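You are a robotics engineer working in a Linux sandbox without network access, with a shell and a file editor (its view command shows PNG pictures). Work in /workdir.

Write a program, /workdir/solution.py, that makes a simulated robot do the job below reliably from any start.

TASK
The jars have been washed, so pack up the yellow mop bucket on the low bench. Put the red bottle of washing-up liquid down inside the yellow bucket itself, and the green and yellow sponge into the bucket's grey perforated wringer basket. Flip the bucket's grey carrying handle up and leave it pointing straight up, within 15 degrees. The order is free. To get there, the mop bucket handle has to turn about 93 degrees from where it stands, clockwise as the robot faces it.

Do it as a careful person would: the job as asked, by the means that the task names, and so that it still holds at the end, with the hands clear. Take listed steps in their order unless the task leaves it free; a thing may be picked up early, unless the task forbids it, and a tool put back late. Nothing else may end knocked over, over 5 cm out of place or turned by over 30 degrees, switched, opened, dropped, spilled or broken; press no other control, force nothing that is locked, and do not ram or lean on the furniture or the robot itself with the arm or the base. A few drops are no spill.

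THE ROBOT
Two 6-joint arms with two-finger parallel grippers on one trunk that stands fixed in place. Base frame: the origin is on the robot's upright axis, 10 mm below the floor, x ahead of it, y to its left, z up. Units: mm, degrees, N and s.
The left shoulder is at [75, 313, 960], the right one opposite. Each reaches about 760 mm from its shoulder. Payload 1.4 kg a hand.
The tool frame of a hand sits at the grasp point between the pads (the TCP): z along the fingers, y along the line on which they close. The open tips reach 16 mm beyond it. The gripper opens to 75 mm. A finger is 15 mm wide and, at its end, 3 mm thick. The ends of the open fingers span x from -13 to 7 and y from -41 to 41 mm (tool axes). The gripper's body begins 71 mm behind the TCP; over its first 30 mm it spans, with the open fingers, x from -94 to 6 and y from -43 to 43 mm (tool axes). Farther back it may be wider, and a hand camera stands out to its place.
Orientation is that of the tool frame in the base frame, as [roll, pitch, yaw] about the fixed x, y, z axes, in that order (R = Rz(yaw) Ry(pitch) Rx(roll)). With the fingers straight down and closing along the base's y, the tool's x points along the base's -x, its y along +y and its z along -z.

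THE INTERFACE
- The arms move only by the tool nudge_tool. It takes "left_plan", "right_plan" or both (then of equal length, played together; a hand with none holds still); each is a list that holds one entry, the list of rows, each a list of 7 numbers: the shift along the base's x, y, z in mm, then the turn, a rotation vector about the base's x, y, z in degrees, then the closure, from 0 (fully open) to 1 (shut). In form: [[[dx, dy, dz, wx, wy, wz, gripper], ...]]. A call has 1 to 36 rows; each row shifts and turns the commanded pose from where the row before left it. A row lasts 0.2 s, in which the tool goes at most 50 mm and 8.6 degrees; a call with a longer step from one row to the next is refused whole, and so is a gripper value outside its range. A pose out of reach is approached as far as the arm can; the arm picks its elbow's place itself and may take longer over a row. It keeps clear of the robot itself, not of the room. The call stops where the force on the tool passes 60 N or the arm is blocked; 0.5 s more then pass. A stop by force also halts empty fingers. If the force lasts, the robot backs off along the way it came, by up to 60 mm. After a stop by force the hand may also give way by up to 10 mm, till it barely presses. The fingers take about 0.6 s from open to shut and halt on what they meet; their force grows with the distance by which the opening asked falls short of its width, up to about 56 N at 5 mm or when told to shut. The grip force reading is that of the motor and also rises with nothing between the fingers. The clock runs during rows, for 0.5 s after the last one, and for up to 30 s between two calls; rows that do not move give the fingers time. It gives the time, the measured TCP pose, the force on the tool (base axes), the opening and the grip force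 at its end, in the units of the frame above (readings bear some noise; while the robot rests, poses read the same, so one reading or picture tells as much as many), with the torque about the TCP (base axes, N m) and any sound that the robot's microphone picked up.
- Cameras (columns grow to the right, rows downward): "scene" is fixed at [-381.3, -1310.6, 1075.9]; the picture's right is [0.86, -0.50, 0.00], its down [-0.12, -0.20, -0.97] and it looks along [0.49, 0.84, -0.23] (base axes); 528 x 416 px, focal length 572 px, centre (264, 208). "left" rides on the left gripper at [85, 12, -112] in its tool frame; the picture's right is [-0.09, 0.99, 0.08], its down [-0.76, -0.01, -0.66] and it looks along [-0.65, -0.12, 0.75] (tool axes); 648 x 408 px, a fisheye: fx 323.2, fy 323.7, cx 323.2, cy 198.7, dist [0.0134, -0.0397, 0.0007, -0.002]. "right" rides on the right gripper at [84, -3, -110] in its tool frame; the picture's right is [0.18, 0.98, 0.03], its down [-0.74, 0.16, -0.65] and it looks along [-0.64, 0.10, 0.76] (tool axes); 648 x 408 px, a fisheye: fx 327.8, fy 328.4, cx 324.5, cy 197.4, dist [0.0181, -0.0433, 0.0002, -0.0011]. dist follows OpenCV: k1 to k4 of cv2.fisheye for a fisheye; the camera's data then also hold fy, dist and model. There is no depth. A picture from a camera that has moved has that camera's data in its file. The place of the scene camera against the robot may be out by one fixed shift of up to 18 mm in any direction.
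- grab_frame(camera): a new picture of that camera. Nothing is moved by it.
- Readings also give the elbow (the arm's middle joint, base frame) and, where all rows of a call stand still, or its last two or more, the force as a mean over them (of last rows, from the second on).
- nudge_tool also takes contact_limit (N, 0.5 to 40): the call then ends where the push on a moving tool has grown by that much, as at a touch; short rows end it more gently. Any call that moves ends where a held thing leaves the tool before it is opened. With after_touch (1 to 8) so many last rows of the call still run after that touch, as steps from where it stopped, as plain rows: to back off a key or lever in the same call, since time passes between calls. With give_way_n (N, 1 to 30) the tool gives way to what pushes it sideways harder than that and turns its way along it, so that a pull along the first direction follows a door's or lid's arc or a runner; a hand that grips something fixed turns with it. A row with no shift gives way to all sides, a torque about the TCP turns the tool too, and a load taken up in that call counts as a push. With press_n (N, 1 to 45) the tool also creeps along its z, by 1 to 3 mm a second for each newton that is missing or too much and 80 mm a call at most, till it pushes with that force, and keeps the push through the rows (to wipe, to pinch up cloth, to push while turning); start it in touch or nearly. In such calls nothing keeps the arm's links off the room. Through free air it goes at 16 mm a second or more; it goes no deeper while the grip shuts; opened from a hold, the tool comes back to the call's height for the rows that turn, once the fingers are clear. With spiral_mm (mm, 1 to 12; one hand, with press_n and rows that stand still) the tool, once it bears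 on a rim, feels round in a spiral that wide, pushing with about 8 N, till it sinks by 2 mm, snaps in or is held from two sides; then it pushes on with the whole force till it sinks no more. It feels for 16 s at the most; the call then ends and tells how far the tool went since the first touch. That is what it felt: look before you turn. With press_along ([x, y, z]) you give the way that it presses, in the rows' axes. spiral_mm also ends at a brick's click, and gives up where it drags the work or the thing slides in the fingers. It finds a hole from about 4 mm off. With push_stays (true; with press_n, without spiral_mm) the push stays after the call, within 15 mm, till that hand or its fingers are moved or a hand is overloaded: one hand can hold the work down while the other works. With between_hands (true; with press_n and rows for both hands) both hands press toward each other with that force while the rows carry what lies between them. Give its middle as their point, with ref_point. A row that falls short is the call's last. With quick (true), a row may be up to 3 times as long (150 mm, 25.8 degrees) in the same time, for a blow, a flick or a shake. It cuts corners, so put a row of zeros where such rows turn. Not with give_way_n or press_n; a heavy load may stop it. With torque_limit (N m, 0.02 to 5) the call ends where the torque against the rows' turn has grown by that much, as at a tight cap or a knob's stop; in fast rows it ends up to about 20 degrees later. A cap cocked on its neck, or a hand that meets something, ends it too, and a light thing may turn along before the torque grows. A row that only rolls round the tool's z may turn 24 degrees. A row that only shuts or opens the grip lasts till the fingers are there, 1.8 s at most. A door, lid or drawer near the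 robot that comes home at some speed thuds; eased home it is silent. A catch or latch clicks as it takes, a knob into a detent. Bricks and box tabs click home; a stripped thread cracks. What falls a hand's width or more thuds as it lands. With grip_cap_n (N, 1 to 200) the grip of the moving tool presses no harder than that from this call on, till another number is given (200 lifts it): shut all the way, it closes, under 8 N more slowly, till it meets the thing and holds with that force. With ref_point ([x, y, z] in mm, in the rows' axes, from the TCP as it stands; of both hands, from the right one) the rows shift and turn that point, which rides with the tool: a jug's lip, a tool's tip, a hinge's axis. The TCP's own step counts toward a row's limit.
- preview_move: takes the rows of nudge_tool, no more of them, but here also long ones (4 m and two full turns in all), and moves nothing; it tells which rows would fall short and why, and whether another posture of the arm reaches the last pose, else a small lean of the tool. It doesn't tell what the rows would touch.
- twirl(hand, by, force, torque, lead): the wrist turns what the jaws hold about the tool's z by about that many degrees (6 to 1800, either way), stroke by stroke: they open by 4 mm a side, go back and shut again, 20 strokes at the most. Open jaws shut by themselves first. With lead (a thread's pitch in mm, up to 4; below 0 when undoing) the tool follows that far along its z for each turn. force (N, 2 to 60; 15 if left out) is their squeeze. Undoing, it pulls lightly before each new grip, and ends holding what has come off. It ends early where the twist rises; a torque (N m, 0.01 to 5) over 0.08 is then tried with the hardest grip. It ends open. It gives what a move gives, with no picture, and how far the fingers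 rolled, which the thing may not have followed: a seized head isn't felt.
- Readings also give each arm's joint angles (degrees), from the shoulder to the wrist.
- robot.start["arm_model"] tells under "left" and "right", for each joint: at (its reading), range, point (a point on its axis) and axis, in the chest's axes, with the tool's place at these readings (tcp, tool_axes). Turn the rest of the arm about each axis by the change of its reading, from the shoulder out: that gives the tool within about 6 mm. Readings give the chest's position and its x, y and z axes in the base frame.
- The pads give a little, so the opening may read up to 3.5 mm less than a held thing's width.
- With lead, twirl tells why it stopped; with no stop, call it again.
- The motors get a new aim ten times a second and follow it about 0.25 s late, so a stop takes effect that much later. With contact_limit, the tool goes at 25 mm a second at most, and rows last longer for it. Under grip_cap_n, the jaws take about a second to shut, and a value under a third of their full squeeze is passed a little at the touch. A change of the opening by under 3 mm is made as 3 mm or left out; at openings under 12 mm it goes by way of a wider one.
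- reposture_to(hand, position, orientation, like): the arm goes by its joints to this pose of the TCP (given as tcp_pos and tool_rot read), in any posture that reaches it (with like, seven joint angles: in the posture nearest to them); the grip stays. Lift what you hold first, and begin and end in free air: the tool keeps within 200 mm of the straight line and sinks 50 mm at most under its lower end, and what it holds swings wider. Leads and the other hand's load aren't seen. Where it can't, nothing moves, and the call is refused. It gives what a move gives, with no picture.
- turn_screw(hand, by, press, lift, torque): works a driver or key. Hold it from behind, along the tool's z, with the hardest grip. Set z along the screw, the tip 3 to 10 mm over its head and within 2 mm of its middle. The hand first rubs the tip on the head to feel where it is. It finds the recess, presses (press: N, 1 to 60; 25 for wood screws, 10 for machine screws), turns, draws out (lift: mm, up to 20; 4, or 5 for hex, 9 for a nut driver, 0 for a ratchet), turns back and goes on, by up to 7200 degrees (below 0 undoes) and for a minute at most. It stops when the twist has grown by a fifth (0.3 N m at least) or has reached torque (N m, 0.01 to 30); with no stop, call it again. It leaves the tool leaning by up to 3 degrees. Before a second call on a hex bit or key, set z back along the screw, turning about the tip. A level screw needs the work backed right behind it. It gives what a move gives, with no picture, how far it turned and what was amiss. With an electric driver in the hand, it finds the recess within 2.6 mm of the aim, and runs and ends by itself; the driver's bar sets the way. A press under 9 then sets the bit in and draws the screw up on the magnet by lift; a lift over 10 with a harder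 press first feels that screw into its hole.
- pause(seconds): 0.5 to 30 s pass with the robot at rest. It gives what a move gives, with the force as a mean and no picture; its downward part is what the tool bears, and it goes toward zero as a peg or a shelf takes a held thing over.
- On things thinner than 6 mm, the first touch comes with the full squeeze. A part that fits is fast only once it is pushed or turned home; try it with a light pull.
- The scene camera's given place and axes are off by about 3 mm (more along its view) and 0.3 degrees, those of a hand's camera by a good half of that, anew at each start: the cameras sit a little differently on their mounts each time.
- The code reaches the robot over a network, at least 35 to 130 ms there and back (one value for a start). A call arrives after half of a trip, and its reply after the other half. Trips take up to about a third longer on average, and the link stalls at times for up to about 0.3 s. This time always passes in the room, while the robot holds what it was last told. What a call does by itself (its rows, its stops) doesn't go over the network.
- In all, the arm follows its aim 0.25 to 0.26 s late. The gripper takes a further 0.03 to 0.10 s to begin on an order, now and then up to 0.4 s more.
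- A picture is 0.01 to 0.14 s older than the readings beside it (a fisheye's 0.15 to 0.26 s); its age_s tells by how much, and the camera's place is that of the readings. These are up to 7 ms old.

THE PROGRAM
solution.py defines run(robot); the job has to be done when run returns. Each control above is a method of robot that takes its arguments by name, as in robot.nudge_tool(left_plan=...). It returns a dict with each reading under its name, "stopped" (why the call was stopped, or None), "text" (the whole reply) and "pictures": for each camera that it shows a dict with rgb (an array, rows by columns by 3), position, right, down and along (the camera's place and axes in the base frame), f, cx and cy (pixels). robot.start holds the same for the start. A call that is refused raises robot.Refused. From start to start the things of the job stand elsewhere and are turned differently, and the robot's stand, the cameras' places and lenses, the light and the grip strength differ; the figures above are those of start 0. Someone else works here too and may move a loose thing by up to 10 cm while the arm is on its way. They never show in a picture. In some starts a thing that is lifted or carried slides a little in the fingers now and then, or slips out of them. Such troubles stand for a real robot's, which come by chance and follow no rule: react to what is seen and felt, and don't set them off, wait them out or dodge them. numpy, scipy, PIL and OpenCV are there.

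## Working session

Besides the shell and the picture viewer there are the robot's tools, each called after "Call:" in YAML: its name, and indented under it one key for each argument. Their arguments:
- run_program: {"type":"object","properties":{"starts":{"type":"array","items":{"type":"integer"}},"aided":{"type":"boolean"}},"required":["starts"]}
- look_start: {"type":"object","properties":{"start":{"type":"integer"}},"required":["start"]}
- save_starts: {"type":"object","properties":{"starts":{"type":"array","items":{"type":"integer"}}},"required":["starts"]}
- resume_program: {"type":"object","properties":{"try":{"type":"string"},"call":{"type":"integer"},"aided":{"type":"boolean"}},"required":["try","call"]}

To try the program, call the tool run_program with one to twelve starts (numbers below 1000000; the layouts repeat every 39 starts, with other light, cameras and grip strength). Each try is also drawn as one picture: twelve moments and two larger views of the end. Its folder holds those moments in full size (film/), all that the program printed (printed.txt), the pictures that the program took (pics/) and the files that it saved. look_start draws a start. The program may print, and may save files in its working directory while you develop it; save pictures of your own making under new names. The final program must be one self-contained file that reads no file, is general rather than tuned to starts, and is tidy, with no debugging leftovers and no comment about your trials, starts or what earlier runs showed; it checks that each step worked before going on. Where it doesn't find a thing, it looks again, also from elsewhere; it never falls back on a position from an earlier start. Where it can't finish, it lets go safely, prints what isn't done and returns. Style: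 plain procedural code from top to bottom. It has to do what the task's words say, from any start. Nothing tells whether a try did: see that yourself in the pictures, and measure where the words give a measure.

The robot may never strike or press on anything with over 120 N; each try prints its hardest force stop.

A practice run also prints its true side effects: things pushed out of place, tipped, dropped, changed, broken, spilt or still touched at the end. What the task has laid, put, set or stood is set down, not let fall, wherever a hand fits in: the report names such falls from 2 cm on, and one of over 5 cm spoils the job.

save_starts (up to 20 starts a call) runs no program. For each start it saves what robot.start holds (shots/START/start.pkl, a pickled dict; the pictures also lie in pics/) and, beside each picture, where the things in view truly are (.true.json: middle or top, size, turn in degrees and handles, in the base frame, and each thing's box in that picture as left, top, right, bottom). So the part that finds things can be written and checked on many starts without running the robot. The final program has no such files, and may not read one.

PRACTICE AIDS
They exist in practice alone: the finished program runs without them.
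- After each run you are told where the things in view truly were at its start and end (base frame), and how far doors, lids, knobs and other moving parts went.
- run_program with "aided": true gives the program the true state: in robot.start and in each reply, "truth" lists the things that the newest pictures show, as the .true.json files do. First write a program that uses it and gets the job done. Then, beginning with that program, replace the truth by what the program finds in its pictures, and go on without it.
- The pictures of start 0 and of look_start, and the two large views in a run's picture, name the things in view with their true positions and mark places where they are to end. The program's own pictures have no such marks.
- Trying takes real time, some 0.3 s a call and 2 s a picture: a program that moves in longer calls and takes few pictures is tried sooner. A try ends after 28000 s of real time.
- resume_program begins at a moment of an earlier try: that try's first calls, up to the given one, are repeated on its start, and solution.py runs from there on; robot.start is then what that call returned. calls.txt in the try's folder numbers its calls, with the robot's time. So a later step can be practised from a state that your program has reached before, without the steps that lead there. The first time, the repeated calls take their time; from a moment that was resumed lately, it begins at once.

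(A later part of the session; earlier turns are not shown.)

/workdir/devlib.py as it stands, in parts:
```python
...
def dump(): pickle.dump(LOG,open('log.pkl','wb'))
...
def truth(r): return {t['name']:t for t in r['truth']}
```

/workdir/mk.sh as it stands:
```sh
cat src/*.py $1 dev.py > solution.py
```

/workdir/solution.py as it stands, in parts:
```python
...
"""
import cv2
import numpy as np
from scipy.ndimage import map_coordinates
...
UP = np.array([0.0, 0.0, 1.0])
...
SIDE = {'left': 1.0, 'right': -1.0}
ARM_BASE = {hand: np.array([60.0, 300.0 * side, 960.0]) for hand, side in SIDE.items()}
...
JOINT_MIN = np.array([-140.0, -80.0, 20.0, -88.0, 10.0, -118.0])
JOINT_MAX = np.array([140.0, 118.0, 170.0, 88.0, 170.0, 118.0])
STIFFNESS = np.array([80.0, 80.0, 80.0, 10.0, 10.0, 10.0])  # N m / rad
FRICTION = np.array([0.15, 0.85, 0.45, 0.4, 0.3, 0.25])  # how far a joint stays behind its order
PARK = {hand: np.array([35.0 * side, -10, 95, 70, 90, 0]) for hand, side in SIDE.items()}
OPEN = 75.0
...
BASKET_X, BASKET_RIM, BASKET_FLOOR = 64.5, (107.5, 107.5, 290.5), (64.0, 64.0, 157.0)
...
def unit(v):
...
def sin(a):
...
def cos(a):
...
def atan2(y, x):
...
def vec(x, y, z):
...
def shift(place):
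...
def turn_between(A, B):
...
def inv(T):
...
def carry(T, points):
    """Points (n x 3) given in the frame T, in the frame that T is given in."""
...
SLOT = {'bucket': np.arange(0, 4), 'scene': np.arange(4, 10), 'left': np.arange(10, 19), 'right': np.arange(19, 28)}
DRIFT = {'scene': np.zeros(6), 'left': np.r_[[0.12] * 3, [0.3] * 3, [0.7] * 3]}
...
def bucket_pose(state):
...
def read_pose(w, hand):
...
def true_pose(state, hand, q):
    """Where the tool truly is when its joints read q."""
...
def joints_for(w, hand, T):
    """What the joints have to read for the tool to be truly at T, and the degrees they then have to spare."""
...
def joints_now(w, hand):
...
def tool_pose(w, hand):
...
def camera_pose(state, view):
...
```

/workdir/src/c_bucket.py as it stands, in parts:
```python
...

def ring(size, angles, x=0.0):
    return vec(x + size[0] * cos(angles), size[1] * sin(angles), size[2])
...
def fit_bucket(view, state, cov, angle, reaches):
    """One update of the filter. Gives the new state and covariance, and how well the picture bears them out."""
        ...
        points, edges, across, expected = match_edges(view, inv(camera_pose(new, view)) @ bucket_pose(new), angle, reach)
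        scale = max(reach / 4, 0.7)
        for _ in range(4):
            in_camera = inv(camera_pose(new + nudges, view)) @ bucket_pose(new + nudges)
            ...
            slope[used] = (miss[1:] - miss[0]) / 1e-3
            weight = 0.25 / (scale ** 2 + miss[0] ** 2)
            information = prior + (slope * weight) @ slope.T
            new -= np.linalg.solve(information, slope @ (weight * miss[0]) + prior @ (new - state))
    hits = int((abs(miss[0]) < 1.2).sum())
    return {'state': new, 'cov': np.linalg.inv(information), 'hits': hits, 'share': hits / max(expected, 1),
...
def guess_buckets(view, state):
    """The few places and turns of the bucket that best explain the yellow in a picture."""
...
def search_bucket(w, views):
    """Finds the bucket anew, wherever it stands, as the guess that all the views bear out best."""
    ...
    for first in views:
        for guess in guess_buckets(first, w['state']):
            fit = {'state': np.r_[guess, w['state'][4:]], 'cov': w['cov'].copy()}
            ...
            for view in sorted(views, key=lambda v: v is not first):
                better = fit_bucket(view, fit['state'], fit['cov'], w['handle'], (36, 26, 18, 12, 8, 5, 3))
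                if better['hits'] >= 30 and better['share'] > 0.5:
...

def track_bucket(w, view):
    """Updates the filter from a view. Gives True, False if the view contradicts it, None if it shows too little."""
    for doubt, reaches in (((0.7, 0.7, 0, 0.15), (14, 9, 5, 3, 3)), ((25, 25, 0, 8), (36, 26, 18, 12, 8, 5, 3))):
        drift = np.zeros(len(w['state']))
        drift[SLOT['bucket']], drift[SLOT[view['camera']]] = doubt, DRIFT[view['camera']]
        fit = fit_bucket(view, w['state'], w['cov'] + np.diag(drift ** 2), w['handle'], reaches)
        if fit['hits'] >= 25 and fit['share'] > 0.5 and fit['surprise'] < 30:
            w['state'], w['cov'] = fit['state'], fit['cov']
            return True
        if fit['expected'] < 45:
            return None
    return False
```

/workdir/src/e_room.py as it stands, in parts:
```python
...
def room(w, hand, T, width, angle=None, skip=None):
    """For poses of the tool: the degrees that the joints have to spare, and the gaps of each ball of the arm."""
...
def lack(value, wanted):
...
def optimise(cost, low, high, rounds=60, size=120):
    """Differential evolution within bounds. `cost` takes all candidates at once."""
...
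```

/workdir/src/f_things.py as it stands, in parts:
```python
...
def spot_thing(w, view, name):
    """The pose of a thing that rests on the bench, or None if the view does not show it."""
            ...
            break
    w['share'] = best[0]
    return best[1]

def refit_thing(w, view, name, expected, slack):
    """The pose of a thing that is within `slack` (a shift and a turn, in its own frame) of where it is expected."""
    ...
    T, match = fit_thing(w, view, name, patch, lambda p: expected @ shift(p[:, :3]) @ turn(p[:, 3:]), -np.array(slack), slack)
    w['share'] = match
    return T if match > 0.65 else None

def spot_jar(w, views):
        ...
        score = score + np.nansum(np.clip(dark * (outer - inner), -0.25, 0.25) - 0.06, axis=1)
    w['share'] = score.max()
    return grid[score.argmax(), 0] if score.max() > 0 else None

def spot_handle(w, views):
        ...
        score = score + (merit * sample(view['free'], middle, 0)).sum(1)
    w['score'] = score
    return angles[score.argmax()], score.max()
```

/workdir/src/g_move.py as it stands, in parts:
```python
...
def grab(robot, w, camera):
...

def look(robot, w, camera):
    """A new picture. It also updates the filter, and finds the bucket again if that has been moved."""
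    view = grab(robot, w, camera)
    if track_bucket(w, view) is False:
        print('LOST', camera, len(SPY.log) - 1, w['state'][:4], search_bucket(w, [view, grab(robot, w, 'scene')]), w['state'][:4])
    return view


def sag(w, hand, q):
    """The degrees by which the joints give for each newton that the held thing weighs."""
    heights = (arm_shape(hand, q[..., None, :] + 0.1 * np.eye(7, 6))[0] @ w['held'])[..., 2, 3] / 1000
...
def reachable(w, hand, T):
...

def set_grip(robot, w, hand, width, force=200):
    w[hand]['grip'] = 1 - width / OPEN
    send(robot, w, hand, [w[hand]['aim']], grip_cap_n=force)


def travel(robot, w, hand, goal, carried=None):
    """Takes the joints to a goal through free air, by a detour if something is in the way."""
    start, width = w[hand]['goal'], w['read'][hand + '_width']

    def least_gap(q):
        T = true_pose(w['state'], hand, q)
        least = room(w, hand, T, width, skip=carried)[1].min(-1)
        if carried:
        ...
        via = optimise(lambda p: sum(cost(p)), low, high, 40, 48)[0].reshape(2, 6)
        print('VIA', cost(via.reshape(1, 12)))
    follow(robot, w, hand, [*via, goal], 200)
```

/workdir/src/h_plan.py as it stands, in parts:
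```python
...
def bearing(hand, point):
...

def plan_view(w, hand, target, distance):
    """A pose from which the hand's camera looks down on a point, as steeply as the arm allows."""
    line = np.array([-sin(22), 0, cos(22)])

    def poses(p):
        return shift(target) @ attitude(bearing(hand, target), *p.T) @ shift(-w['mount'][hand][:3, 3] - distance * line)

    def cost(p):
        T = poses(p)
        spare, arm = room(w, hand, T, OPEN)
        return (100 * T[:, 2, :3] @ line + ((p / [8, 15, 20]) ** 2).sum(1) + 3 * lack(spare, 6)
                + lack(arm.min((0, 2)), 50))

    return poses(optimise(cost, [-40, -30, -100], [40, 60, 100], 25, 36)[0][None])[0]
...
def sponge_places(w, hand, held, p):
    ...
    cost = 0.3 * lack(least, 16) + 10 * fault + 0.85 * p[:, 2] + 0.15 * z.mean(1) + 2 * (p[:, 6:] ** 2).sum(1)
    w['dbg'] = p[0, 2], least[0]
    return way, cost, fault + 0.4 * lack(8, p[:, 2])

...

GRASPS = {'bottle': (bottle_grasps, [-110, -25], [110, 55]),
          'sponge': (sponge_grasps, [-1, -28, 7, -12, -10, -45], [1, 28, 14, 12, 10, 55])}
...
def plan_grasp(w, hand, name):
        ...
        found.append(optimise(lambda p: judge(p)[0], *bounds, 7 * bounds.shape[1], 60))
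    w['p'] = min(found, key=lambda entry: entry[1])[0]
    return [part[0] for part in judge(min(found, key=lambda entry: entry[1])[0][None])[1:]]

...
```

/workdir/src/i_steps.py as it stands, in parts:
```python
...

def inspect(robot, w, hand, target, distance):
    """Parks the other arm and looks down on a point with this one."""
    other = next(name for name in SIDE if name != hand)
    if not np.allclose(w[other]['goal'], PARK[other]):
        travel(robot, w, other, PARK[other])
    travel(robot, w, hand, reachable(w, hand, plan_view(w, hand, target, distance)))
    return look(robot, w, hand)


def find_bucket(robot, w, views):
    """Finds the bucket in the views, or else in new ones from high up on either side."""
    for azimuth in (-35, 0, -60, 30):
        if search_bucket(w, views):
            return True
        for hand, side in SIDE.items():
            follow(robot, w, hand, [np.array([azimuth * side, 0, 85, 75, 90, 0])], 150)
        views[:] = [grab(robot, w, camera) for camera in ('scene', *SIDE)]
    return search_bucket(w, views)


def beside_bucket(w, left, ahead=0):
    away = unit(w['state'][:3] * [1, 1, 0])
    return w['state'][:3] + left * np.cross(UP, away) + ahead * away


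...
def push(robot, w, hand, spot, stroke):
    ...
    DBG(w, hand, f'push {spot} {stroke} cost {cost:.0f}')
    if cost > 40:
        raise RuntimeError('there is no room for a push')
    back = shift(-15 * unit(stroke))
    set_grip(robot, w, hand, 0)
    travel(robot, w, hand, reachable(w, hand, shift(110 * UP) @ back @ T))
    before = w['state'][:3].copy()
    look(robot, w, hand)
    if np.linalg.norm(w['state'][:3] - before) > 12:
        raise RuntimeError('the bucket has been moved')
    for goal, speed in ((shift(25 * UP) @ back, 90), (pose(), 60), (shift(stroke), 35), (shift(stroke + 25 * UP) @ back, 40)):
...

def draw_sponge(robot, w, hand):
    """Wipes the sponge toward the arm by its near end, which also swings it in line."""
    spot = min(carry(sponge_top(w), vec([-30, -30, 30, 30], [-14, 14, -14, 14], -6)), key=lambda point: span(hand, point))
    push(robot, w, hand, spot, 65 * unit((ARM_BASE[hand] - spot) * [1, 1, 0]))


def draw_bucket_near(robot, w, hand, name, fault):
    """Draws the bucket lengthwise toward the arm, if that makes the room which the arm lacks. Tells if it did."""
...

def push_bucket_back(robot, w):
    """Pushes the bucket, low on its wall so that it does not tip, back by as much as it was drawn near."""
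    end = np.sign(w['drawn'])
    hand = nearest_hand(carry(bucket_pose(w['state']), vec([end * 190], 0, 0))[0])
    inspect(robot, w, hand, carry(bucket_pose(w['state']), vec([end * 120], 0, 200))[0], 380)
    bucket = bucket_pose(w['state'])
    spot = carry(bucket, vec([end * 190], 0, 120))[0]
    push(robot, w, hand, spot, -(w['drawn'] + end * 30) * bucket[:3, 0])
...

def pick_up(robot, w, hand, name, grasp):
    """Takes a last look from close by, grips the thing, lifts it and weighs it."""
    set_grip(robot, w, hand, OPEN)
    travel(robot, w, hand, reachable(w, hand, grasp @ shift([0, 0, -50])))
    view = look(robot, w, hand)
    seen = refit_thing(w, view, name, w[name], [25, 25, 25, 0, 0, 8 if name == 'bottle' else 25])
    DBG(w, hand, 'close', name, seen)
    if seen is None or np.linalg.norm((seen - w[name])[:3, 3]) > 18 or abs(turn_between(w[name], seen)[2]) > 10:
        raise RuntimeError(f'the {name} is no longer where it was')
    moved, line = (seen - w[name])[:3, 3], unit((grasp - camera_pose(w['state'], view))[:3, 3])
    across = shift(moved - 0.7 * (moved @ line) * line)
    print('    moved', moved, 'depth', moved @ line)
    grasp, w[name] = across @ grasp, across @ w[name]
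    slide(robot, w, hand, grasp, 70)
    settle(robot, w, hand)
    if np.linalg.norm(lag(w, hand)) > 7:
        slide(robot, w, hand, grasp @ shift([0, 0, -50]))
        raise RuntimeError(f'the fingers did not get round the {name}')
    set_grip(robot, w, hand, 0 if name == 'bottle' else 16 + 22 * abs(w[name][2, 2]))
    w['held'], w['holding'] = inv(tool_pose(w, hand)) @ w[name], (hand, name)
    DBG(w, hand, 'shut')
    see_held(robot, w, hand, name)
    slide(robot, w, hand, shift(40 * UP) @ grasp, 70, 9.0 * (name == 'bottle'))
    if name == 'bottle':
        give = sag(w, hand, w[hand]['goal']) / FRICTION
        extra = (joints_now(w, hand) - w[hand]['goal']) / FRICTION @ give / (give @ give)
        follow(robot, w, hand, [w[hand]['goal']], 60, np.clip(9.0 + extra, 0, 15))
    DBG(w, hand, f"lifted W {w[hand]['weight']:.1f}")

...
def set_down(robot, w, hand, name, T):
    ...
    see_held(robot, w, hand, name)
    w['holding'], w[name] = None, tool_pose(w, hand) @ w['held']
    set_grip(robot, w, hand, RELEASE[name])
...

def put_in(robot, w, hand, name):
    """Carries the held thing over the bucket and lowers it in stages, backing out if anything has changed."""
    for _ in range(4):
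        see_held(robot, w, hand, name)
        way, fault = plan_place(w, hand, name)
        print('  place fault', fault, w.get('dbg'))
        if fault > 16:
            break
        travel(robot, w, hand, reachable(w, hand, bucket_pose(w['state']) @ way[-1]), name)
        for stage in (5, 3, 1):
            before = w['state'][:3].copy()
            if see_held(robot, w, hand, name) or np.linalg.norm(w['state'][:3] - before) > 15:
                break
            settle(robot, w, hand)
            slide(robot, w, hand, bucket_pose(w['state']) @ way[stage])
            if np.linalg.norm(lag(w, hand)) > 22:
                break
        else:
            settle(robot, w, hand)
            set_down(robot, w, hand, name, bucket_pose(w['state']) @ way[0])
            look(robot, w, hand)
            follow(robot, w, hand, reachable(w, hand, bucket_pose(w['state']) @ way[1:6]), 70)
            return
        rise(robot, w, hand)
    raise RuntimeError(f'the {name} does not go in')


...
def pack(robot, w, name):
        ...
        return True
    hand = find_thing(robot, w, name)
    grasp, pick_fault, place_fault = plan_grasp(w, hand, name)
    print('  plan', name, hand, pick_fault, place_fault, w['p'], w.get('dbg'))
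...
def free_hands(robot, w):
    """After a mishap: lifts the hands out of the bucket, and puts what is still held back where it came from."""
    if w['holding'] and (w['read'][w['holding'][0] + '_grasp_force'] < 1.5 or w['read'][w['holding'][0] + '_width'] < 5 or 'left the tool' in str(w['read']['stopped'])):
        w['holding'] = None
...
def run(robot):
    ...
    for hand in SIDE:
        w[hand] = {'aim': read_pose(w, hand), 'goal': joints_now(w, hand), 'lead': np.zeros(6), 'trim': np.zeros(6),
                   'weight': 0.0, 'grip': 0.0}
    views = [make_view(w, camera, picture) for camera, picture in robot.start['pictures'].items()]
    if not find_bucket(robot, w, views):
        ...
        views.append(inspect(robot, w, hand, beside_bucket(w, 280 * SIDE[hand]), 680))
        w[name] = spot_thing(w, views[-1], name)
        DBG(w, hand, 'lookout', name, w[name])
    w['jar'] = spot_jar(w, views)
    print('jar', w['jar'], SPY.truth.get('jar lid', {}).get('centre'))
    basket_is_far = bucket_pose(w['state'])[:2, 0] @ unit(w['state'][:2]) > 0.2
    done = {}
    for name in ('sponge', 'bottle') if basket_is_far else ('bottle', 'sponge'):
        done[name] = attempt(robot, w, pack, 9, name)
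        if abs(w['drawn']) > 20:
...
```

```bash
cd /workdir && cp -r src src_v1 && python - <<'E'
import re
def sub(f,a,b,n=1):
    s=open(f).read(); assert s.count(a)>=1,(f,a); open(f,'w').write(s.replace(a,b) if n==0 else s.replace(a,b,n))
def func(f,name,new):
    s=open(f).read(); m=re.search(rf'^def {name}\(.*?(?=^\S|\Z)(?<=\n)',s[s.index(f'def {name}('):],re.S|re.M)
    i=s.index(f'def {name}('); j=s.find('\n\n\n',i); j=len(s.rstrip('\n')) if j<0 else j
    open(f,'w').write(s[:i]+new.strip('\n')+s[j:] if new else s[:i]+s[j+3:])
open('ed.py','w').write('''
import glob
def sub(a,b):
    hits=[f for f in glob.glob('src/*.py') if a in open(f).read()]
    assert len(hits)==1 and open(hits[0]).read().count(a)==1,(hits,a)
    s=open(hits[0]).read(); open(hits[0],'w').write(s.replace(a,b))
def func(name,new):
    f,=[f for f in glob.glob('src/*.py') if f'\\ndef {name}(' in open(f).read()]
    s=open(f).read(); i=s.index(f'\\ndef {name}(')+1; j=s.find('\\n\\n\\n',i); j=len(s.rstrip('\\n')) if j<0 else j
    open(f,'w').write(s[:i]+new.strip('\\n')+s[j:] if new else s[:i]+s[j+3:])
''')
E
python - <<'E'
from ed import *
sub("JOINT_MAX = np.array([140.0, 118.0, 170.0, 88.0, 170.0, 118.0])","JOINT_MAX = np.array([140.0, 117.9, 170.0, 88.0, 170.0, 118.0])")
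# tracker
sub("""            weight = 0.25 / (scale ** 2 + miss[0] ** 2)""","""            weight = 0.25 / (scale ** 2 + miss[0] ** 2)""")
sub("""        scale = max(reach / 4, 0.7)
""","""        distance = np.linalg.norm(carry(bucket_pose(new), points) - camera_pose(new, view)[:3, 3], axis=1)
        scale = np.maximum(max(reach / 4, 0.7), 0.55 * view['f'] / distance)
""")
sub("hits = int((abs(miss[0]) < 1.2).sum())","hits = int((abs(miss[0]) < 1.6 * scale).sum())")
func('track_bucket','''
def track_bucket(w, view):
    """Updates the filter from a view. Gives True, False if the view contradicts it, None if it shows too little."""
    drift = np.zeros(len(w['state']))
    drift[SLOT['bucket']], drift[SLOT[view['camera']]] = (0.7, 0.7, 0, 0.15), DRIFT[view['camera']]
    for reaches in (REACHES[3:], REACHES):
        fit = fit_bucket(view, w['state'], w['cov'] + np.diag(drift ** 2), w['handle'], reaches)
        if fit['hits'] >= 25 and fit['share'] > 0.5 and fit['surprise'] < 30:
            w['state'], w['cov'] = fit['state'], fit['cov']
            return True
        if fit['expected'] < 45:
            return None
    return False
''')
sub("w['handle'], (36, 26, 18, 12, 8, 5, 3))","w['handle'], REACHES)")
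sub("for guess in guess_buckets(first, w['state']):","for guess in [w['state'][:4], *guess_buckets(first, w['state'])]:")
sub("""def ring(size""","""REACHES = 36, 26, 18, 13, 9, 5, 3, 3  # how many pixels away an edge is sought, round by round


def ring(size""")
sub("    w['share'] = best[0]\n","")
sub("    w['share'] = match\n","")
sub("    w['share'] = score.max()\n","")
sub("    w['score'] = score\n","")
sub("    w['dbg'] = p[0, 2], least[0]\n","")
sub("    w['p'] = min(found, key=lambda entry: entry[1])[0]\n","")
func('plan_view','''
def plan_view(w, hand, target, distance):
    """Joint readings at which the hand's camera looks down on a point, as steeply as the arm allows."""
    def cost(q):
        T = true_pose(w['state'], hand, q)
        ray = target - (T @ w['mount'][hand])[:, :3, 3]
        astray = np.linalg.norm(unit(ray) - T[:, :3, :3] @ [-sin(22), 0, cos(22)], axis=1)
        misses = np.array([30 * astray, (np.linalg.norm(ray, axis=1) - distance) / 20, (q[:, 4] - 90) / 8, q[:, 5] / 20])
        return (misses ** 2).sum(0) + 100 * unit(ray)[:, 2] + 3 * lack(room(w, hand, T, OPEN)[1].min((0, 2)), 50)

    azimuth = np.clip(bearing(hand, target) * SIDE[hand], -35, 90) * SIDE[hand]
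    return optimise(cost, [azimuth - 25, -10, 26, -60, 50, -100], [azimuth + 25, 110, 150, 82, 130, 100], 60, 48)[0]
''')
func('look','''
def look(robot, w, camera):
    """A new picture. It also updates the filter, and finds the bucket again if that has been moved."""
    view = grab(robot, w, camera)
    if track_bucket(w, view) is False:
        others = [grab(robot, w, name) for name in (SIDE if camera == 'scene' else ['scene'])]
        if not any(track_bucket(w, other) for other in others):
            search_bucket(w, [view, *others])
    return view
''')
func('send','''
def arm_at_rest(w, hand):
    """An arm's orders: the commanded pose, the joint readings meant by it, and its allowances."""
    return {'aim': read_pose(w, hand), 'goal': joints_now(w, hand), 'lead': np.zeros(6), 'trim': np.zeros(6), 'weight': 0}


def send(robot, w, hand, aims, **options):
    """Plays commanded poses as rows. If they are cut short, the arm is given a known commanded pose again."""
    arm, read = w[hand], w['read']
    aims = np.array([arm['aim'], *aims])
    rows = np.c_[np.diff(aims[:, :3, 3], axis=0), turn_between(aims[:-1], aims[1:]), [arm['grip']] * (len(aims) - 1)]
    for i in range(0, len(rows), 36):
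        read.update(robot.nudge_tool(**{hand + '_plan': [rows[i:i + 36].tolist()]}, **options))
        arm['aim'] = aims[min(i + 36, len(rows))]
        if read['stopped'] or 'out of reach' in read['text']:
            why = read['stopped'] or 'a pose is out of reach'
            arm.update(arm_at_rest(w, hand))
            read.update(robot.reposture_to(hand=hand, position=read[hand + '_tcp_pos'], orientation=read[hand + '_tool_rot'],
                                           like=read[hand + '_joint angles']))
            raise RuntimeError(why)
''')
func('set_grip','''
def set_grip(robot, w, hand, width, force=200):
    """Orders an opening. A soft thing that gives way can be reported as lost, so the readings have to tell."""
    if w[hand]['grip'] != 1 - width / OPEN:
        w[hand]['grip'] = 1 - width / OPEN
        with suppress(RuntimeError):
            send(robot, w, hand, [w[hand]['aim']], grip_cap_n=force)


def holds(w, hand):
    return w['read'][hand + '_width'] > 8 and w['read'][hand + '_grasp_force'] > 0.8
''')
sub('''import cv2
''','''from contextlib import suppress

import cv2
''')
sub("""        print('VIA', cost(via.reshape(1, 12)))
""","""        if cost(via.reshape(1, 12))[0][0] > 60:
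            raise RuntimeError('the arm has no free way')
""")
sub("[-110, -25], [110, 55]","[-110, -25], [110, 50]")
s=open('src/i_steps.py').read()
import re
s=re.sub(r"^ +(DBG\(|print\('  |print\('jar).*\n","",s,flags=re.M)
open('src/i_steps.py','w').write(s)
func('inspect','''
def inspect(robot, w, hand, target, distance):
    """Parks the other arm and looks down on a point with this one."""
    other = next(name for name in SIDE if name != hand)
    if not np.allclose(w[other]['goal'], PARK[other]):
        travel(robot, w, other, PARK[other])
    travel(robot, w, hand, plan_view(w, hand, target, distance))
    set_grip(robot, w, hand, OPEN)
    return look(robot, w, hand)


def calibrate(robot, w, hand):
    """Looks at the bucket with the wrist turned either way, which tells the joints' errors apart."""
    for roll, distance in ((-80, 480), (80, 400)):
        travel(robot, w, hand, plan_view(w, hand, w['state'][:3] + 200 * UP, distance, roll))
        look(robot, w, hand)


def bucket_stays(robot, w, hand):
    before = bucket_pose(w['state'])
    for camera in (hand, 'scene'):
        look(robot, w, camera)
    return np.linalg.norm(carry(bucket_pose(w['state']) - before, vec([-120, 120], 0, 0)), axis=1).max() < 15
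''')
sub("def plan_view(w, hand, target, distance):","def plan_view(w, hand, target, distance, roll=0):")
sub("(q[:, 4] - 90) / 8, q[:, 5] / 20])","(q[:, 4] - 90) / 8, (q[:, 5] - roll) / 10])")
sub("""    before = w['state'][:3].copy()
    look(robot, w, hand)
    if np.linalg.norm(w['state'][:3] - before) > 12:
""","""    if not bucket_stays(robot, w, hand):
""")
sub("""    before = w['state'][:3].copy()
    look(robot, w, hand)
    if np.linalg.norm(w['state'][:3] - before) > 15:
""","""    if not bucket_stays(robot, w, hand):
""")
func('draw_sponge','''
def draw_sponge(robot, w, hand):
    """Wipes the sponge toward the arm by its near corner, which also swings it in line."""
    spot = min(carry(sponge_top(w), vec([-32, -32, 32, 32], [-18, 18, -18, 18], -6)), key=lambda point: span(hand, point))
    push(robot, w, hand, spot, 75 * unit((ARM_BASE[hand] - spot) * [1, 1, 0]))
''')
sub("if cost > 40:","if cost > 60:")
func('draw_bucket_near','''
def slide_bucket(robot, w, spot, distance):
    """Pushes the bucket lengthwise from a spot in its own frame, and sees how far it went."""
    before = bucket_pose(w['state'])
    spot = carry(before, spot[None])[0]
    hand = nearest_hand(spot)
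    inspect(robot, w, hand, before[:3, 3] + 200 * UP, 420)
    push(robot, w, hand, spot, distance * before[:3, 0])
    inspect(robot, w, hand, before[:3, 3] + 200 * UP, 420)
    w['drawn'] += (w['state'][:3] - before[:3, 3]) @ before[:3, 0]


def draw_bucket_near(robot, w, hand, name, fault):
    """Draws the bucket lengthwise toward the arm, if that makes the room which the arm lacks. Tells if it did."""
    bucket, best = bucket_pose(w['state']), (min(fault - 1, 6), 0)
    end = np.sign((ARM_BASE[hand] - bucket[:3, 3]) @ bucket[:3, 0])
    for distance in (30, 50, 70, 90, 110):
        if best[0] > 1 and abs(w['drawn'] + end * distance) <= 125:
            nearer = dict(w, state=w['state'] + np.r_[end * distance * bucket[:3, 0], np.zeros(25)])
            best = min(best, (sum(plan_grasp(nearer, hand, name)[1:]), distance))
    if best[1]:
        slide_bucket(robot, w, vec(BASKET_X + 58 if end > 0 else -154, 0, 200), end * (best[1] + 30))
    return best[1] > 0
''')
func('push_bucket_back','''
def push_bucket_back(robot, w):
    """Pushes the bucket, low on its wall so that it does not tip, back by as much as it was drawn near."""
    end = np.sign(w['drawn'])
    slide_bucket(robot, w, vec(end * 190, 0, 120), -w['drawn'] - end * 35)
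    return abs(w['drawn']) < 20
''')
func('pick_up','''
def pick_up(robot, w, hand, name, grasp):
    """Takes a last look from close by, grips the thing, lifts it and weighs it."""
    travel(robot, w, hand, reachable(w, hand, grasp @ shift([0, 0, -50])))
    view = look(robot, w, hand)
    seen = refit_thing(w, view, name, w[name], [30, 30, 25, 0, 0, 25])
    if seen is None:
        raise RuntimeError(f'the {name} is no longer where it was')
    moved, line = (seen - w[name])[:3, 3], unit((grasp - camera_pose(w['state'], view))[:3, 3])
    across = shift(moved - (1 if name == 'bottle' else 0.5) * (moved @ line) * line)
    if np.linalg.norm(across[:3, 3]) > 20:
        raise RuntimeError(f'the {name} is no longer where it was')
    grasp, w[name] = across @ grasp, across @ w[name]
    slide(robot, w, hand, grasp, 70)
    settle(robot, w, hand)
    if np.linalg.norm(lag(w, hand)) < 9:
        set_grip(robot, w, hand, 0 if name == 'bottle' else 22 + 29 * abs(w[name][2, 2]))
    if not holds(w, hand):
        set_grip(robot, w, hand, OPEN)
        slide(robot, w, hand, grasp @ shift([0, 0, -50]))
        raise RuntimeError(f'the fingers did not get round the {name}')
    w['held'], w['holding'] = inv(tool_pose(w, hand)) @ w[name], (hand, name)
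    slide(robot, w, hand, shift(40 * UP) @ grasp, 70, 9.0 * (name == 'bottle'))
    if name == 'bottle':
        give = sag(w, hand, w[hand]['goal']) / FRICTION
        extra = (joints_now(w, hand) - w[hand]['goal']) / FRICTION @ give / (give @ give)
        follow(robot, w, hand, [w[hand]['goal']], 60, np.clip(9.0 + extra, 0, 15))
''')
func('see_held','')
sub("""    see_held(robot, w, hand, name)
    w['holding'], w[name] = None""","""    w['holding'], w[name] = None""")
func('put_in','''
def put_in(robot, w, hand, name):
    """Carries the held thing over the bucket and lowers it in stages, backing out if anything has changed."""
    for _ in range(4):
        way, fault = plan_place(w, hand, name)
        if fault > 8:
            break
        travel(robot, w, hand, reachable(w, hand, bucket_pose(w['state']) @ way[-1]), name)
        for stage in (5, 3, 1):
            if not holds(w, hand):
                raise RuntimeError(f'the {name} has slipped out')
            if not bucket_stays(robot, w, hand):
                break
            settle(robot, w, hand)
            slide(robot, w, hand, bucket_pose(w['state']) @ way[stage])
            if np.linalg.norm(lag(w, hand)) > 22:
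                break
        else:
            settle(robot, w, hand)
            set_down(robot, w, hand, name, bucket_pose(w['state']) @ way[0])
            look(robot, w, hand)
            follow(robot, w, hand, reachable(w, hand, bucket_pose(w['state']) @ way[1:6]), 70)
            return
        rise(robot, w, hand)
    raise RuntimeError(f'the {name} does not go in')
''')
sub("""    if w['holding'] and (w['read'][w['holding'][0] + '_grasp_force'] < 1.5 or w['read'][w['holding'][0] + '_width'] < 5 or 'left the tool' in str(w['read']['stopped'])):""",
"""    if w['holding'] and not holds(w, w['holding'][0]):""")
sub("""        w[hand] = {'aim': read_pose(w, hand), 'goal': joints_now(w, hand), 'lead': np.zeros(6), 'trim': np.zeros(6),
                   'weight': 0.0, 'grip': 0.0}
""","""        w[hand] = dict(arm_at_rest(w, hand), grip=0.0)
""")
sub("""    w['jar'] = spot_jar(w, views)
""","""    w['jar'] = spot_jar(w, views)
""")
sub("""    hand = find_thing(robot, w, name)
""","""    hand = find_thing(robot, w, name)
""")
sub("""        w[name] = spot_thing(w, views[-1], name)
    w['jar'] = spot_jar(w, views)
""","""        w['jar'] = spot_jar(w, views)
        calibrate(robot, w, hand)
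        w[name] = spot_thing(w, views[-1], name)
""")
sub("attempt(robot, w, pack, 9, name)","attempt(robot, w, pack, 6, name)")
E
cat > dev.py <<'E'


# ================= DEV wrapper
import pickle as _pk, traceback as _tb, time as _time, copy as _copy, sys as _sys
class _Spy:
    def __init__(s, robot):
        s.r=robot; s.start=robot.start; s.Refused=robot.Refused; s.log=[]; s.calls=[]; s.last=dict(robot.start); s.truth={}; s.w=None
        s.note(robot.start)
        for c,p in robot.start['pictures'].items(): s.pic(c,p)
    def note(s,r):
        for t in r.get('truth') or []: s.truth.setdefault(t['name'],{}).update(t)
    def pic(s,c,p):
        st=[f.name for f in _tb.extract_stack() if f.name not in('call','wrapped','pic','grab','look','run','attempt','<module>') and not f.name.startswith('_run')]
        s.log.append(dict(tag=f"c{len(s.calls)} {'/'.join(st[-2:])}",cam=c,pic=p,truth=_copy.deepcopy(s.truth),w=s.w and _copy.deepcopy({k:v for k,v in s.w.items() if k!='read'}),read={k:v for k,v in s.last.items() if k not in('pictures','truth','text')}))
    def __getattr__(s,name):
        def call(**kw):
            r=getattr(s.r,name)(**kw); s.last.update(r); s.note(r)
            s.calls.append((name,kw,{k:v for k,v in r.items() if k!='pictures'}))
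            if name=='grab_frame': s.pic(kw['camera'],r['pictures'][kw['camera']])
            else:
                x=[l for l in r['text'].splitlines() if not l.startswith(('t:','left_','right_','chest','left joints allow','right joints allow','stops so far','stopped'))]
                if x: print('!',len(s.calls)-1,' / '.join(x))
            return r
        return call
def _tt(n):
    t=SPY.truth.get({'bottle':'washing-up liquid'}.get(n,n))
    if not t: return np.zeros(3),0,0
    if n=='bottle': return np.array(t['centre']),t['yaw'],t['tilt']
    c=np.array(t['corners'])[:,:2];d=max([c[1]-c[0],c[2]-c[1]],key=np.linalg.norm)
    return np.array(t['centre']),atan2(d[1],d[0]),t['top_z']-t['centre'][2]
def _e(n,P):
    if P is None: return 'None'
    c,y,t=_tt(n); return f"{P[:3,3]-c} dyaw {(atan2(P[1,0],P[0,0])-y+90)%180-90:.0f} tilt {np.degrees(np.arccos(np.clip(P[2,2],-1,1))):.0f}/{t}"
def _B(w):
    hd=SPY.truth.get('mop bucket handle')
    return f"B {w['state'][:3]-hd['pivot']+246*UP} {hd['pivot'][:2]} {hd['now']}" if hd else f"B {w['state'][:4]}"
def _h(w,h): return f"{h[0]} lag {lag(w,h)} w {w['read'][h+'_width']} {w['read'][h+'_grasp_force']}"
def _P(*a): print(f"[{len(SPY.log)-1} c{len(SPY.calls)} t{SPY.last['t']:.0f}]",*a)
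def _hook(name,after,before=None):
    f=globals()[name]
    def wrapped(*a,**k):
        if before: before(*a,**k)
        r=f(*a,**k)
        if after: after(r,*a,**k)
        return r
    globals()[name]=wrapped
_M={}
_hook('make_view',lambda r,w,*a:setattr(SPY,'w',w))
_hook('fit_thing',lambda r,*a:_M.update(m=round(r[1],2)))
_hook('optimise',lambda r,*a:_M.update(p=r[0],c=round(r[1],1)))
_hook('spot_thing',lambda r,w,v,n:_P('spot',n,v['camera'],_e(n,r),_M.get('m'),_B(w)))
_hook('refit_thing',lambda r,w,v,n,*a:_P('refit',n,_e(n,r),_M.get('m'),'was',_e(n,w[n]),_B(w)))
_hook('spot_jar',lambda r,*a:_P('jar',r,SPY.truth.get('jar lid',{}).get('centre')))
_hook('search_bucket',lambda r,w,v:print('SEARCH' if len(SPY.log)>3 else 'search',len(SPY.log)-1,r,w['state'][:4]-_M['s'],_B(w)),lambda w,v:_M.update(s=w['state'][:4].copy()))
_hook('plan_grasp',lambda r,w,h,n:_P('plan',n,h,np.round(r[1:],1),'q',joints_for(w,h,r[0])[0].round(),'held',(inv(r[0])@w[n])[:3,3].round()))
_hook('plan_place',lambda r,w,h,n:_P('place',round(r[1],1),_M['p'],_h(w,h),f"W {w[h]['weight']:.1f}",_e(n,tool_pose(w,h)@w['held'])))
_hook('plan_push',lambda r,w,h,s,d:_P('push',s,d,round(r[1]),_M['p']))
_hook('plan_handle',lambda r,w,h:_P('plan_handle',h,round(r[0],1),r[1].round()))
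_hook('spot_handle',lambda r,w,v:print('handle',np.round(r),_B(w)))
_hook('is_packed',lambda r,rb,w,h,n:_P('packed',n,r,carry(inv(bucket_pose(w['state'])),_tt(n)[0][None])[0],_tt(n)[2],_B(w)))
_hook('slide_bucket',lambda r,rb,w,s,d:print('drawn',round(d),round(w['drawn']),round(w['state'][3]),_B(w)))
def _grip(r,rb,w,h,width,*a):
    fn=_sys._getframe(2).f_code.co_name
    if fn in('pick_up','set_down','stand_up'): rb.grab_frame(camera=h); _P('grip',fn,_h(w,h),_B(w))
_hook('set_grip',_grip)
def _sl(r,rb,w,h,*a):
    fn=_sys._getframe(2).f_code.co_name
    if fn!='slide': _P('  mv',fn,_h(w,h),_e(w['holding'][1],tool_pose(w,h)@w['held']) if w['holding'] else '',_B(w))
_hook('slide',_sl);_hook('follow',lambda r,rb,w,h,*a:_sys._getframe(2).f_code.co_name in('slide','travel','settle') or _P('  fl',_sys._getframe(2).f_code.co_name,_h(w,h),_B(w)))
_run=run
def run(robot):
    global SPY
    np.set_printoptions(precision=1,suppress=True,linewidth=200)
    SPY=_Spy(robot)
    import io,contextlib
    buf=io.StringIO()
    with contextlib.redirect_stdout(buf):
        try: _run(SPY)
        except Exception: print('CRASH',_tb.format_exc()[-900:].replace('\n','\nCRASH '))
    open('full.txt','w').write(buf.getvalue())
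    print(*[l[:110] for l in buf.getvalue().splitlines() if l.startswith(('Trying','CRASH','{','Not','Done','!'))][-12:],sep='\n')
    _pk.dump(SPY.log,open('log.pkl','wb')); _pk.dump(SPY.calls,open('calls.pkl','wb'))
E
sh mk.sh; python -m pyflakes solution.py 2>&1 | head; python -c "import solution"; df -h /workdir | tail -1; du -sh runs
```

```text
python3.13: No module named pyflakes
/dev/vda        252G  4.6G   77G   6% /
1.2G	runs
```

Call:
run_program:
  starts: [0,10,22]
  aided: true

```text
start 0: the program ran to its end; ended at 682 s after 319 calls; force stops 0; side effects: none; picture: runs/017_start0/film.png
truly, at the start (base frame, mm): washing-up liquid middle [571.0, 323.0, 505.0], turned 63.0 degrees; sponge middle [573.0, -179.0, 409.0]; mop bucket top [573.0, 71.0, 550.0], turned 164.0 degrees; mop bucket handle middle [661.0, 142.0, 634.0], turned to 93.0 degrees (shut 93.0, open -93.0)
truly, at the end (base frame, mm): washing-up liquid middle [729.0, 22.0, 509.0], turned 95.0 degrees; sponge middle [582.0, 77.0, 581.0]; mop bucket handle middle [625.0, 49.0, 731.0], turned to -0.3 degrees (shut 93.0, open -93.0); jar lid middle [512.0, -636.0, 810.0], turned -102.0 degrees
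truly, parts that move: mop bucket handle turns from 93 (shut) to -93 (open) degrees: 93 at the start, -0.4 to 93 on the way, -0.3 at the end
Trying again: the bottle is not to be seen on the bench
Trying again: the bottle is not to be seen on the bench
Trying again: the bottle is not to be seen on the bench
Trying again: the bottle is not to be seen on the bench
! 185 the left forearm leant on something, up to 5 N
! 188 the left forearm leant on something, up to 6 N
{'bottle': False, 'bucket back': True, 'sponge': True, 'handle': True}

start 10: the program ran to its end; ended at 597 s after 245 calls; force stops 0; side effects: none; picture: runs/017_start10/film.png
truly, at the start (base frame, mm): washing-up liquid middle [534.0, 383.0, 496.0], turned 71.0 degrees; mop bucket top [640.0, 171.0, 388.0], turned -169.0 degrees; sponge middle [612.0, -180.0, 400.0]; mop bucket top [487.0, 141.0, 541.0], turned -169.0 degrees; mop bucket handle middle [533.0, 245.0, 625.0], turned to 93.0 degrees (shut 93.0, open -93.0)
truly, at the end (base frame, mm): washing-up liquid middle [543.0, 369.0, 496.0], turned 69.0 degrees; sponge middle [612.0, -180.0, 400.0]; mop bucket top [487.0, 141.0, 541.0], turned -169.0 degrees; mop bucket handle middle [551.0, 154.0, 723.0], turned to 0.5 degrees (shut 93.0, open -93.0); jar lid middle [557.0, -482.0, 801.0], turned -105.0 degrees
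truly, parts that move: mop bucket handle turns from 93 (shut) to -93 (open) degrees: 93 at the start, 0.5 to 93 on the way, 0.5 at the end
! 229 hardest press of base, trunk or arm so far: 66 N
! 231 hardest press of base, trunk or arm so far: 66 N
! 232 hardest press of base, trunk or arm so far: 66 N
! 235 hardest press of base, trunk or arm so far: 66 N
! 236 hardest press of base, trunk or arm so far: 66 N
! 237 hardest press of base, trunk or arm so far: 66 N
! 238 hardest press of base, trunk or arm so far: 66 N
! 239 hardest press of base, trunk or arm so far: 66 N
! 240 hardest press of base, trunk or arm so far: 66 N
! 243 hardest press of base, trunk or arm so far: 66 N
! 244 hardest press of base, trunk or arm so far: 66 N
{'bottle': False, 'sponge': False, 'handle': True}

start 22: the program ran to its end; ended at 383 s after 171 calls; force stops 0; side effects: mop bucket was pushed out of place; picture: runs/017_start22/film.png
truly, at the start (base frame, mm): washing-up liquid middle [397.0, 354.0, 500.0], turned -86.0 degrees; sponge middle [483.0, -240.0, 404.0]; mop bucket handle middle [595.0, 24.0, 629.0], turned to 93.0 degrees (shut 93.0, open -93.0)
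truly, at the end (base frame, mm): washing-up liquid middle [561.0, 138.0, 504.0], turned -94.0 degrees; sponge middle [737.0, 160.0, 588.0]; mop bucket top [727.0, 133.0, 544.0], turned -2.0 degrees; mop bucket handle middle [662.0, 135.0, 726.0], turned to -0.0 degrees (shut 93.0, open -93.0); jar lid middle [570.0, -493.0, 804.0], turned -48.0 degrees
truly, parts that move: mop bucket handle turns from 93 (shut) to -93 (open) degrees: 93 at the start, -0 to 93 on the way, -0 at the end
Trying again: there is no room for a push
Trying again: there is no room for a push
Trying again: there is no room for a push
Trying again: there is no room for a push
Trying again: there is no room for a push
{'sponge': True, 'bucket back': False, 'bottle': True, 'handle': True}
```

```bash
cd /workdir && sed -i "s/'stops so far','stopped'))/'stops so far','stopped','hardest'))/" dev.py; grep -v hardest runs/017_start10/full.txt | cut -c1-170 | sed -n '1,24p'; echo ...; grep -E "leant|sponge|push|Trying" runs/017_start10/full.txt | cut -c1-170 | head -36; echo; grep -E "push|drawn|SEARCH|plan " runs/017_start22/full.txt | cut -c1-170 | head -24
```

```text
search 2 True [ 55.  154.   -7.  190.8] B [ 4.  0. -6.] [551.0, 154.0] 93.0
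[3 c3 t8] jar [ 568.  -482.   378.2] [557.0, -482.0, 801.0]
[5 c8 t21] spot bottle left [ 2.9  4.8 -2.6] dyaw 8 tilt 0/0 0.66 B [ 7.8 -0.7 -5.6] [551.0, 154.0] 93.0
[6 c11 t32] jar [ 568.  -482.   378.5] [557.0, -482.0, 801.0]
[8 c16 t48] spot sponge right [ 5.   1.5 -2.1] dyaw 1 tilt 0/16.0 0.73 B [ 8.2 -0.9 -5.1] [551.0, 154.0] 93.0
[9 c19 t59] spot bottle left [ 7.7  0.1 -1.5] dyaw 4 tilt 0/0 0.63 B [ 7.7 -2.7 -4.5] [551.0, 154.0] 93.0
[9 c19 t59] plan bottle left [0. 0.] q [ 17.  77.  83.  -2. 123.  48.] held [56.  0. 70.]
[10 c21 t67] refit bottle [-11.8  13.   10.6] dyaw 14 tilt 0/0 0.95 was [ 7.7  0.1 -1.5] dyaw 4 tilt 0/0 B [ 7.8 -2.3 -4.5] [551.0, 154.0] 93.0
[10 c22 t69]   mv pick_up l lag [-2.1  0.2 -1.5] w 74.9 0.1  B [ 7.8 -2.3 -4.5] [551.0, 154.0] 93.0
[11 c26 t73] grip pick_up l lag [ 1.6  1.  -0.1] w 29.4 58.4 B [ 7.8 -2.3 -4.5] [551.0, 154.0] 93.0
[11 c27 t76]   mv pick_up l lag [15.2 -0.6 17.8] w 29.4 57.5 [ 9.6 -1.3  1.3] dyaw 3 tilt 3/3 B [ 7.8 -2.3 -4.5] [551.0, 154.0] 93.0
[11 c28 t77]   fl pick_up l lag [ 6.8 -1.4 13.1] w 29.4 57.7 B [ 7.8 -2.3 -4.5] [551.0, 154.0] 93.0
[11 c28 t77] place 0.0 [-114.3  -17.4   21.9    0.     0.1] l lag [ 6.8 -1.4 13.1] w 29.4 57.7 W 5.0 [ 8.7 -1.8  0.4] dyaw 3 tilt 1/1
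Trying again: stopped in row 18 (left hand): the arm was blocked (forearm on something outside); the commanded pose is now the measured one
[11 c32 t92]   mv set_down l lag [1.3 0.2 3.7] w 29.4 57.5 [ 7.9  0.7 -0.1] dyaw 4 tilt 0/0 B [ 7.8 -2.3 -4.5] [551.0, 154.0] 93.0
[11 c33 t93]   fl set_down l lag [0.2 0.4 0.5] w 29.4 57.8 B [ 7.8 -2.3 -4.5] [551.0, 154.0] 93.0
[11 c34 t94]   fl set_down l lag [-0.4 -0.   0.4] w 29.4 58.0 B [ 7.8 -2.3 -4.5] [551.0, 154.0] 93.0
[12 c36 t95] grip set_down l lag [-0.4 -0.1  0.4] w 43.5 0.1 B [ 7.8 -2.3 -4.5] [551.0, 154.0] 93.0
[12 c37 t97]   mv free_hands l lag [-1.2 -1.6 -1.1] w 43.5 0.1  B [ 7.8 -2.3 -4.5] [551.0, 154.0] 93.0
[14 c42 t105] packed bottle False [ -20.8 -229.9  117.2] 0 B [ 6.9 -2.6 -5.2] [551.0, 154.0] 93.0
[15 c44 t108] spot bottle left [ 5.4  0.1 -2.2] dyaw 8 tilt 0/0 0.62 B [ 6.6 -1.8 -5.2] [551.0, 154.0] 93.0
[15 c44 t108] plan bottle left [0. 0.] q [ 16.  76.  87.  -9. 119.  40.] held [56.  0. 70.]
[16 c46 t115] refit bottle [-15.3  10.   10.1] dyaw 19 tilt 0/0 0.94 was [ 5.4  0.1 -2.2] dyaw 8 tilt 0/0 B [ 6.6 -1.7 -5.3] [551.0, 154.0] 93.0
[16 c47 t117]   mv pick_up l lag [1.5 1.4 0.3] w 74.6 0.1  B [ 6.6 -1.7 -5.3] [551.0, 154.0] 93.0
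...
[8 c16 t48] spot sponge right [ 5.   1.5 -2.1] dyaw 1 tilt 0/16.0 0.73 B [ 8.2 -0.9 -5.1] [551.0, 154.0] 93.0
! 28 the left forearm leant on something, up to 68 N / hardest press of base, trunk or arm so far: 66 N
Trying again: stopped in row 18 (left hand): the arm was blocked (forearm on something outside); the commanded pose is now the measured one
! 51 the left forearm leant on something, up to 29 N / hardest press of base, trunk or arm so far: 66 N
Trying again: stopped in row 19 (left hand): the arm was blocked; the commanded pose is now the measured one
! 74 the left forearm leant on something, up to 30 N / hardest press of base, trunk or arm so far: 66 N
Trying again: stopped in row 18 (left hand): the arm was blocked; the commanded pose is now the measured one
! 97 the left forearm leant on something, up to 71 N / hardest press of base, trunk or arm so far: 66 N
Trying again: stopped in row 18 (left hand): the arm was blocked (forearm on something outside); the commanded pose is now the measured one
! 120 the left forearm leant on something, up to 42 N / hardest press of base, trunk or arm so far: 66 N
Trying again: stopped in row 17 (left hand): the arm was blocked; the commanded pose is now the measured one
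! 143 the left forearm leant on something, up to 31 N / hardest press of base, trunk or arm so far: 66 N
Trying again: stopped in row 17 (left hand): the arm was blocked; the commanded pose is now the measured one
[43 c155 t338] spot sponge right [ 9.6 -0.4 -2.8] dyaw 2 tilt 0/16.0 0.73 B [ 6.4  1.4 -5.8] [551.0, 154.0] 93.0
[43 c155 t338] plan sponge right [135.6   9. ] q [ 11. 122. -46.  31. 109.  83.] held [29.  3. -2.]
[43 c155 t338] push [ 607.9 -214.5  406.2] [-74.1 -11.6   0. ] 37 [-15.8  43.7  67.1]
[45 c160 t353]   mv push r lag [ 6.  -0.1  6.4] w 0.0 39.2  B [ 8.6 -0.5 -5.7] [551.0, 154.0] 93.0
Trying again: a pose is out of reach
[46 c165 t361] spot sponge right [10.6 -3.2 -2.7] dyaw 1 tilt 0/16.0 0.73 B [ 8.6 -0.5 -5.7] [551.0, 154.0] 93.0
[46 c165 t361] plan sponge right [143.2   4.7] q [ 11. 122. -47.  31. 110.  83.] held [29.  3. -2.]
[46 c165 t361] push [ 608.8 -217.2  406.3] [-74.2 -11.2   0. ] 40 [-17.3  44.4  65.8]
[48 c170 t377]   mv push r lag [ 2.4 -0.2  3.2] w 0.0 44.3  B [ 8.7 -0.7 -5.7] [551.0, 154.0] 93.0
[48 c171 t380]   mv push r lag [-5.7 -1.  -7.4] w 0.0 44.1  B [ 8.7 -0.7 -5.7] [551.0, 154.0] 93.0
[48 c173 t392]   mv push r lag [-3.3 -1.4 -2.8] w 0.0 44.5  B [ 8.7 -0.7 -5.7] [551.0, 154.0] 93.0
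[48 c174 t395]   mv push r lag [-1.9 -1.8 -2.2] w 0.0 44.4  B [ 8.7 -0.7 -5.7] [551.0, 154.0] 93.0
[48 c175 t397]   mv push r lag [ 0.7 -1.2 -0.2] w 0.0 44.2  B [ 8.7 -0.7 -5.7] [551.0, 154.0] 93.0
[49 c178 t403] spot sponge right [11.  -3.  -2.8] dyaw 1 tilt 0/16.0 0.73 B [ 8.7 -0.6 -5.8] [551.0, 154.0] 93.0
[49 c178 t403] plan sponge right [149.4   6.6] q [ 12. 123. -44.  25.  64. -74.] held [28. -3. -6.]
[49 c178 t403] push [ 608.7 -216.8  406.2] [-74.2 -11.2   0. ] 41 [-12.   38.9  39.1]
[51 c183 t417]   mv push r lag [-1.8 -1.2 -1.5] w 0.0 44.4  B [ 8.7 -0.7 -5.8] [551.0, 154.0] 93.0
[51 c184 t419]   mv push r lag [12.9  1.6 16.3] w 0.0 44.1  B [ 8.7 -0.7 -5.8] [551.0, 154.0] 93.0
[51 c186 t430]   mv push r lag [-5.  -1.7 -2.6] w 0.0 43.9  B [ 8.7 -0.7 -5.8] [551.0, 154.0] 93.0
[51 c187 t433]   mv push r lag [-2.  -1.5 -1.6] w 0.0 44.4  B [ 8.7 -0.7 -5.8] [551.0, 154.0] 93.0
[51 c188 t436]   mv push r lag [-3.  -1.7 -2.1] w 0.0 44.3  B [ 8.7 -0.7 -5.8] [551.0, 154.0] 93.0
[52 c191 t441] spot sponge right [11.5 -3.2 -2.8] dyaw 0 tilt 0/16.0 0.73 B [ 8.8 -0.6 -5.8] [551.0, 154.0] 93.0
[52 c191 t441] plan sponge right [152.8   7.5] q [ 11. 123. -44.  24.  62. -74.] held [28. -3. -6.]

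[9 c18 t54] plan sponge right [ 0.  10.8] q [  26.  115.   51.    6.  113. -102.] held [22.  0. 16.]
[9 c18 t54] plan sponge right [0.  3.2] q [  25.  113.   55.    3.  110. -103.] held [24.  1. 14.]
[9 c18 t54] plan sponge right [0. 0.] q [  24.  112.   56.    3.  108. -104.] held [25.  1. 14.]
[10 c21 t80] push [443.2 114.5 589.3] [-80.    0.1  -0. ] 7 [   4.7  -18.  -108.2]
[13 c27 t89]   mv push l lag [ 0.7 -0.5 -0.1] w 0.0 43.3  B [ 1.6 -1.2  2. ] [595.0, 116.0] 93.0
[13 c28 t91]   mv push l lag [-2.8  0.6 -3.1] w 0.0 42.9  B [ 1.6 -1.2  2. ] [595.0, 116.0] 93.0
[13 c29 t96]   mv push l lag [18.8 -6.4  3.2] w 0.0 42.7  B [49.6 -0.2  2. ] [547.0, 115.0] 93.0
[13 c30 t98]   mv push l lag [ 2.6 -0.7 -1. ] w 0.0 43.0  B [51.6 -1.2  2. ] [545.0, 116.0] 93.0
[13 c31 t101]   mv push l lag [-2.6  2.2 -2.4] w 0.0 43.1  B [52.6 -1.2  2. ] [544.0, 116.0] 93.0
SEARCH 15 True [-50.5   1.1  -0.2   2.8] B [ 2.1 -0.1  1.8] [544.0, 116.0] 93.0
drawn -80 -51 3 B [ 2.1 -0.1  1.8] [544.0, 116.0] 93.0
[16 c38 t121] plan sponge right [0. 0.] q [  25.  111.   59.    0.  108. -105.] held [25.  1. 14.]
[28 c69 t182] push [356.1 108.1 508.3] [86.   4.1  0. ] 3 [40.8 22.5 35.1]
[30 c74 t191]   mv push l lag [ 0.6  0.5 -2.2] w 0.0 36.2  B [-0.2  1.   0.6] [545.0, 116.0] 93.0
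[30 c75 t193]   mv push l lag [-1.6 -1.8 -1.4] w 0.0 36.4  B [-0.2  1.   0.6] [545.0, 116.0] 93.0
[30 c76 t198]   mv push l lag [-11.9   5.6  -5.2] w 0.0 36.0  B [-56.2  -5.    0.6] [601.0, 122.0] 93.0
[30 c77 t200]   mv push l lag [-1.4  1.2 -1.3] w 0.0 36.4  B [-56.2  -5.    0.6] [601.0, 122.0] 93.0
[30 c78 t203]   mv push l lag [-8.5  5.1 -8.7] w 0.0 36.5  B [-59.2  -9.    0.6] [604.0, 126.0] 63.1
SEARCH 32 True [113.4  17.2   0.2  -6.3] B [-1.8  2.2  0.8] [660.0, 132.0] 93.0
drawn 86 62 -3 B [-1.8  2.2  0.8] [660.0, 132.0] 93.0
[33 c84 t210] push [847.9 123.1 507.8] [-96.7   5.6  -0. ] 658 [ -41.2   49.9 -114.7]
Trying again: there is no room for a push
[34 c86 t212] push [848.3 123.1 507.9] [-96.7   5.5  -0. ] 658 [ -41.2   50.3 -114.9]
Trying again: there is no room for a push
```

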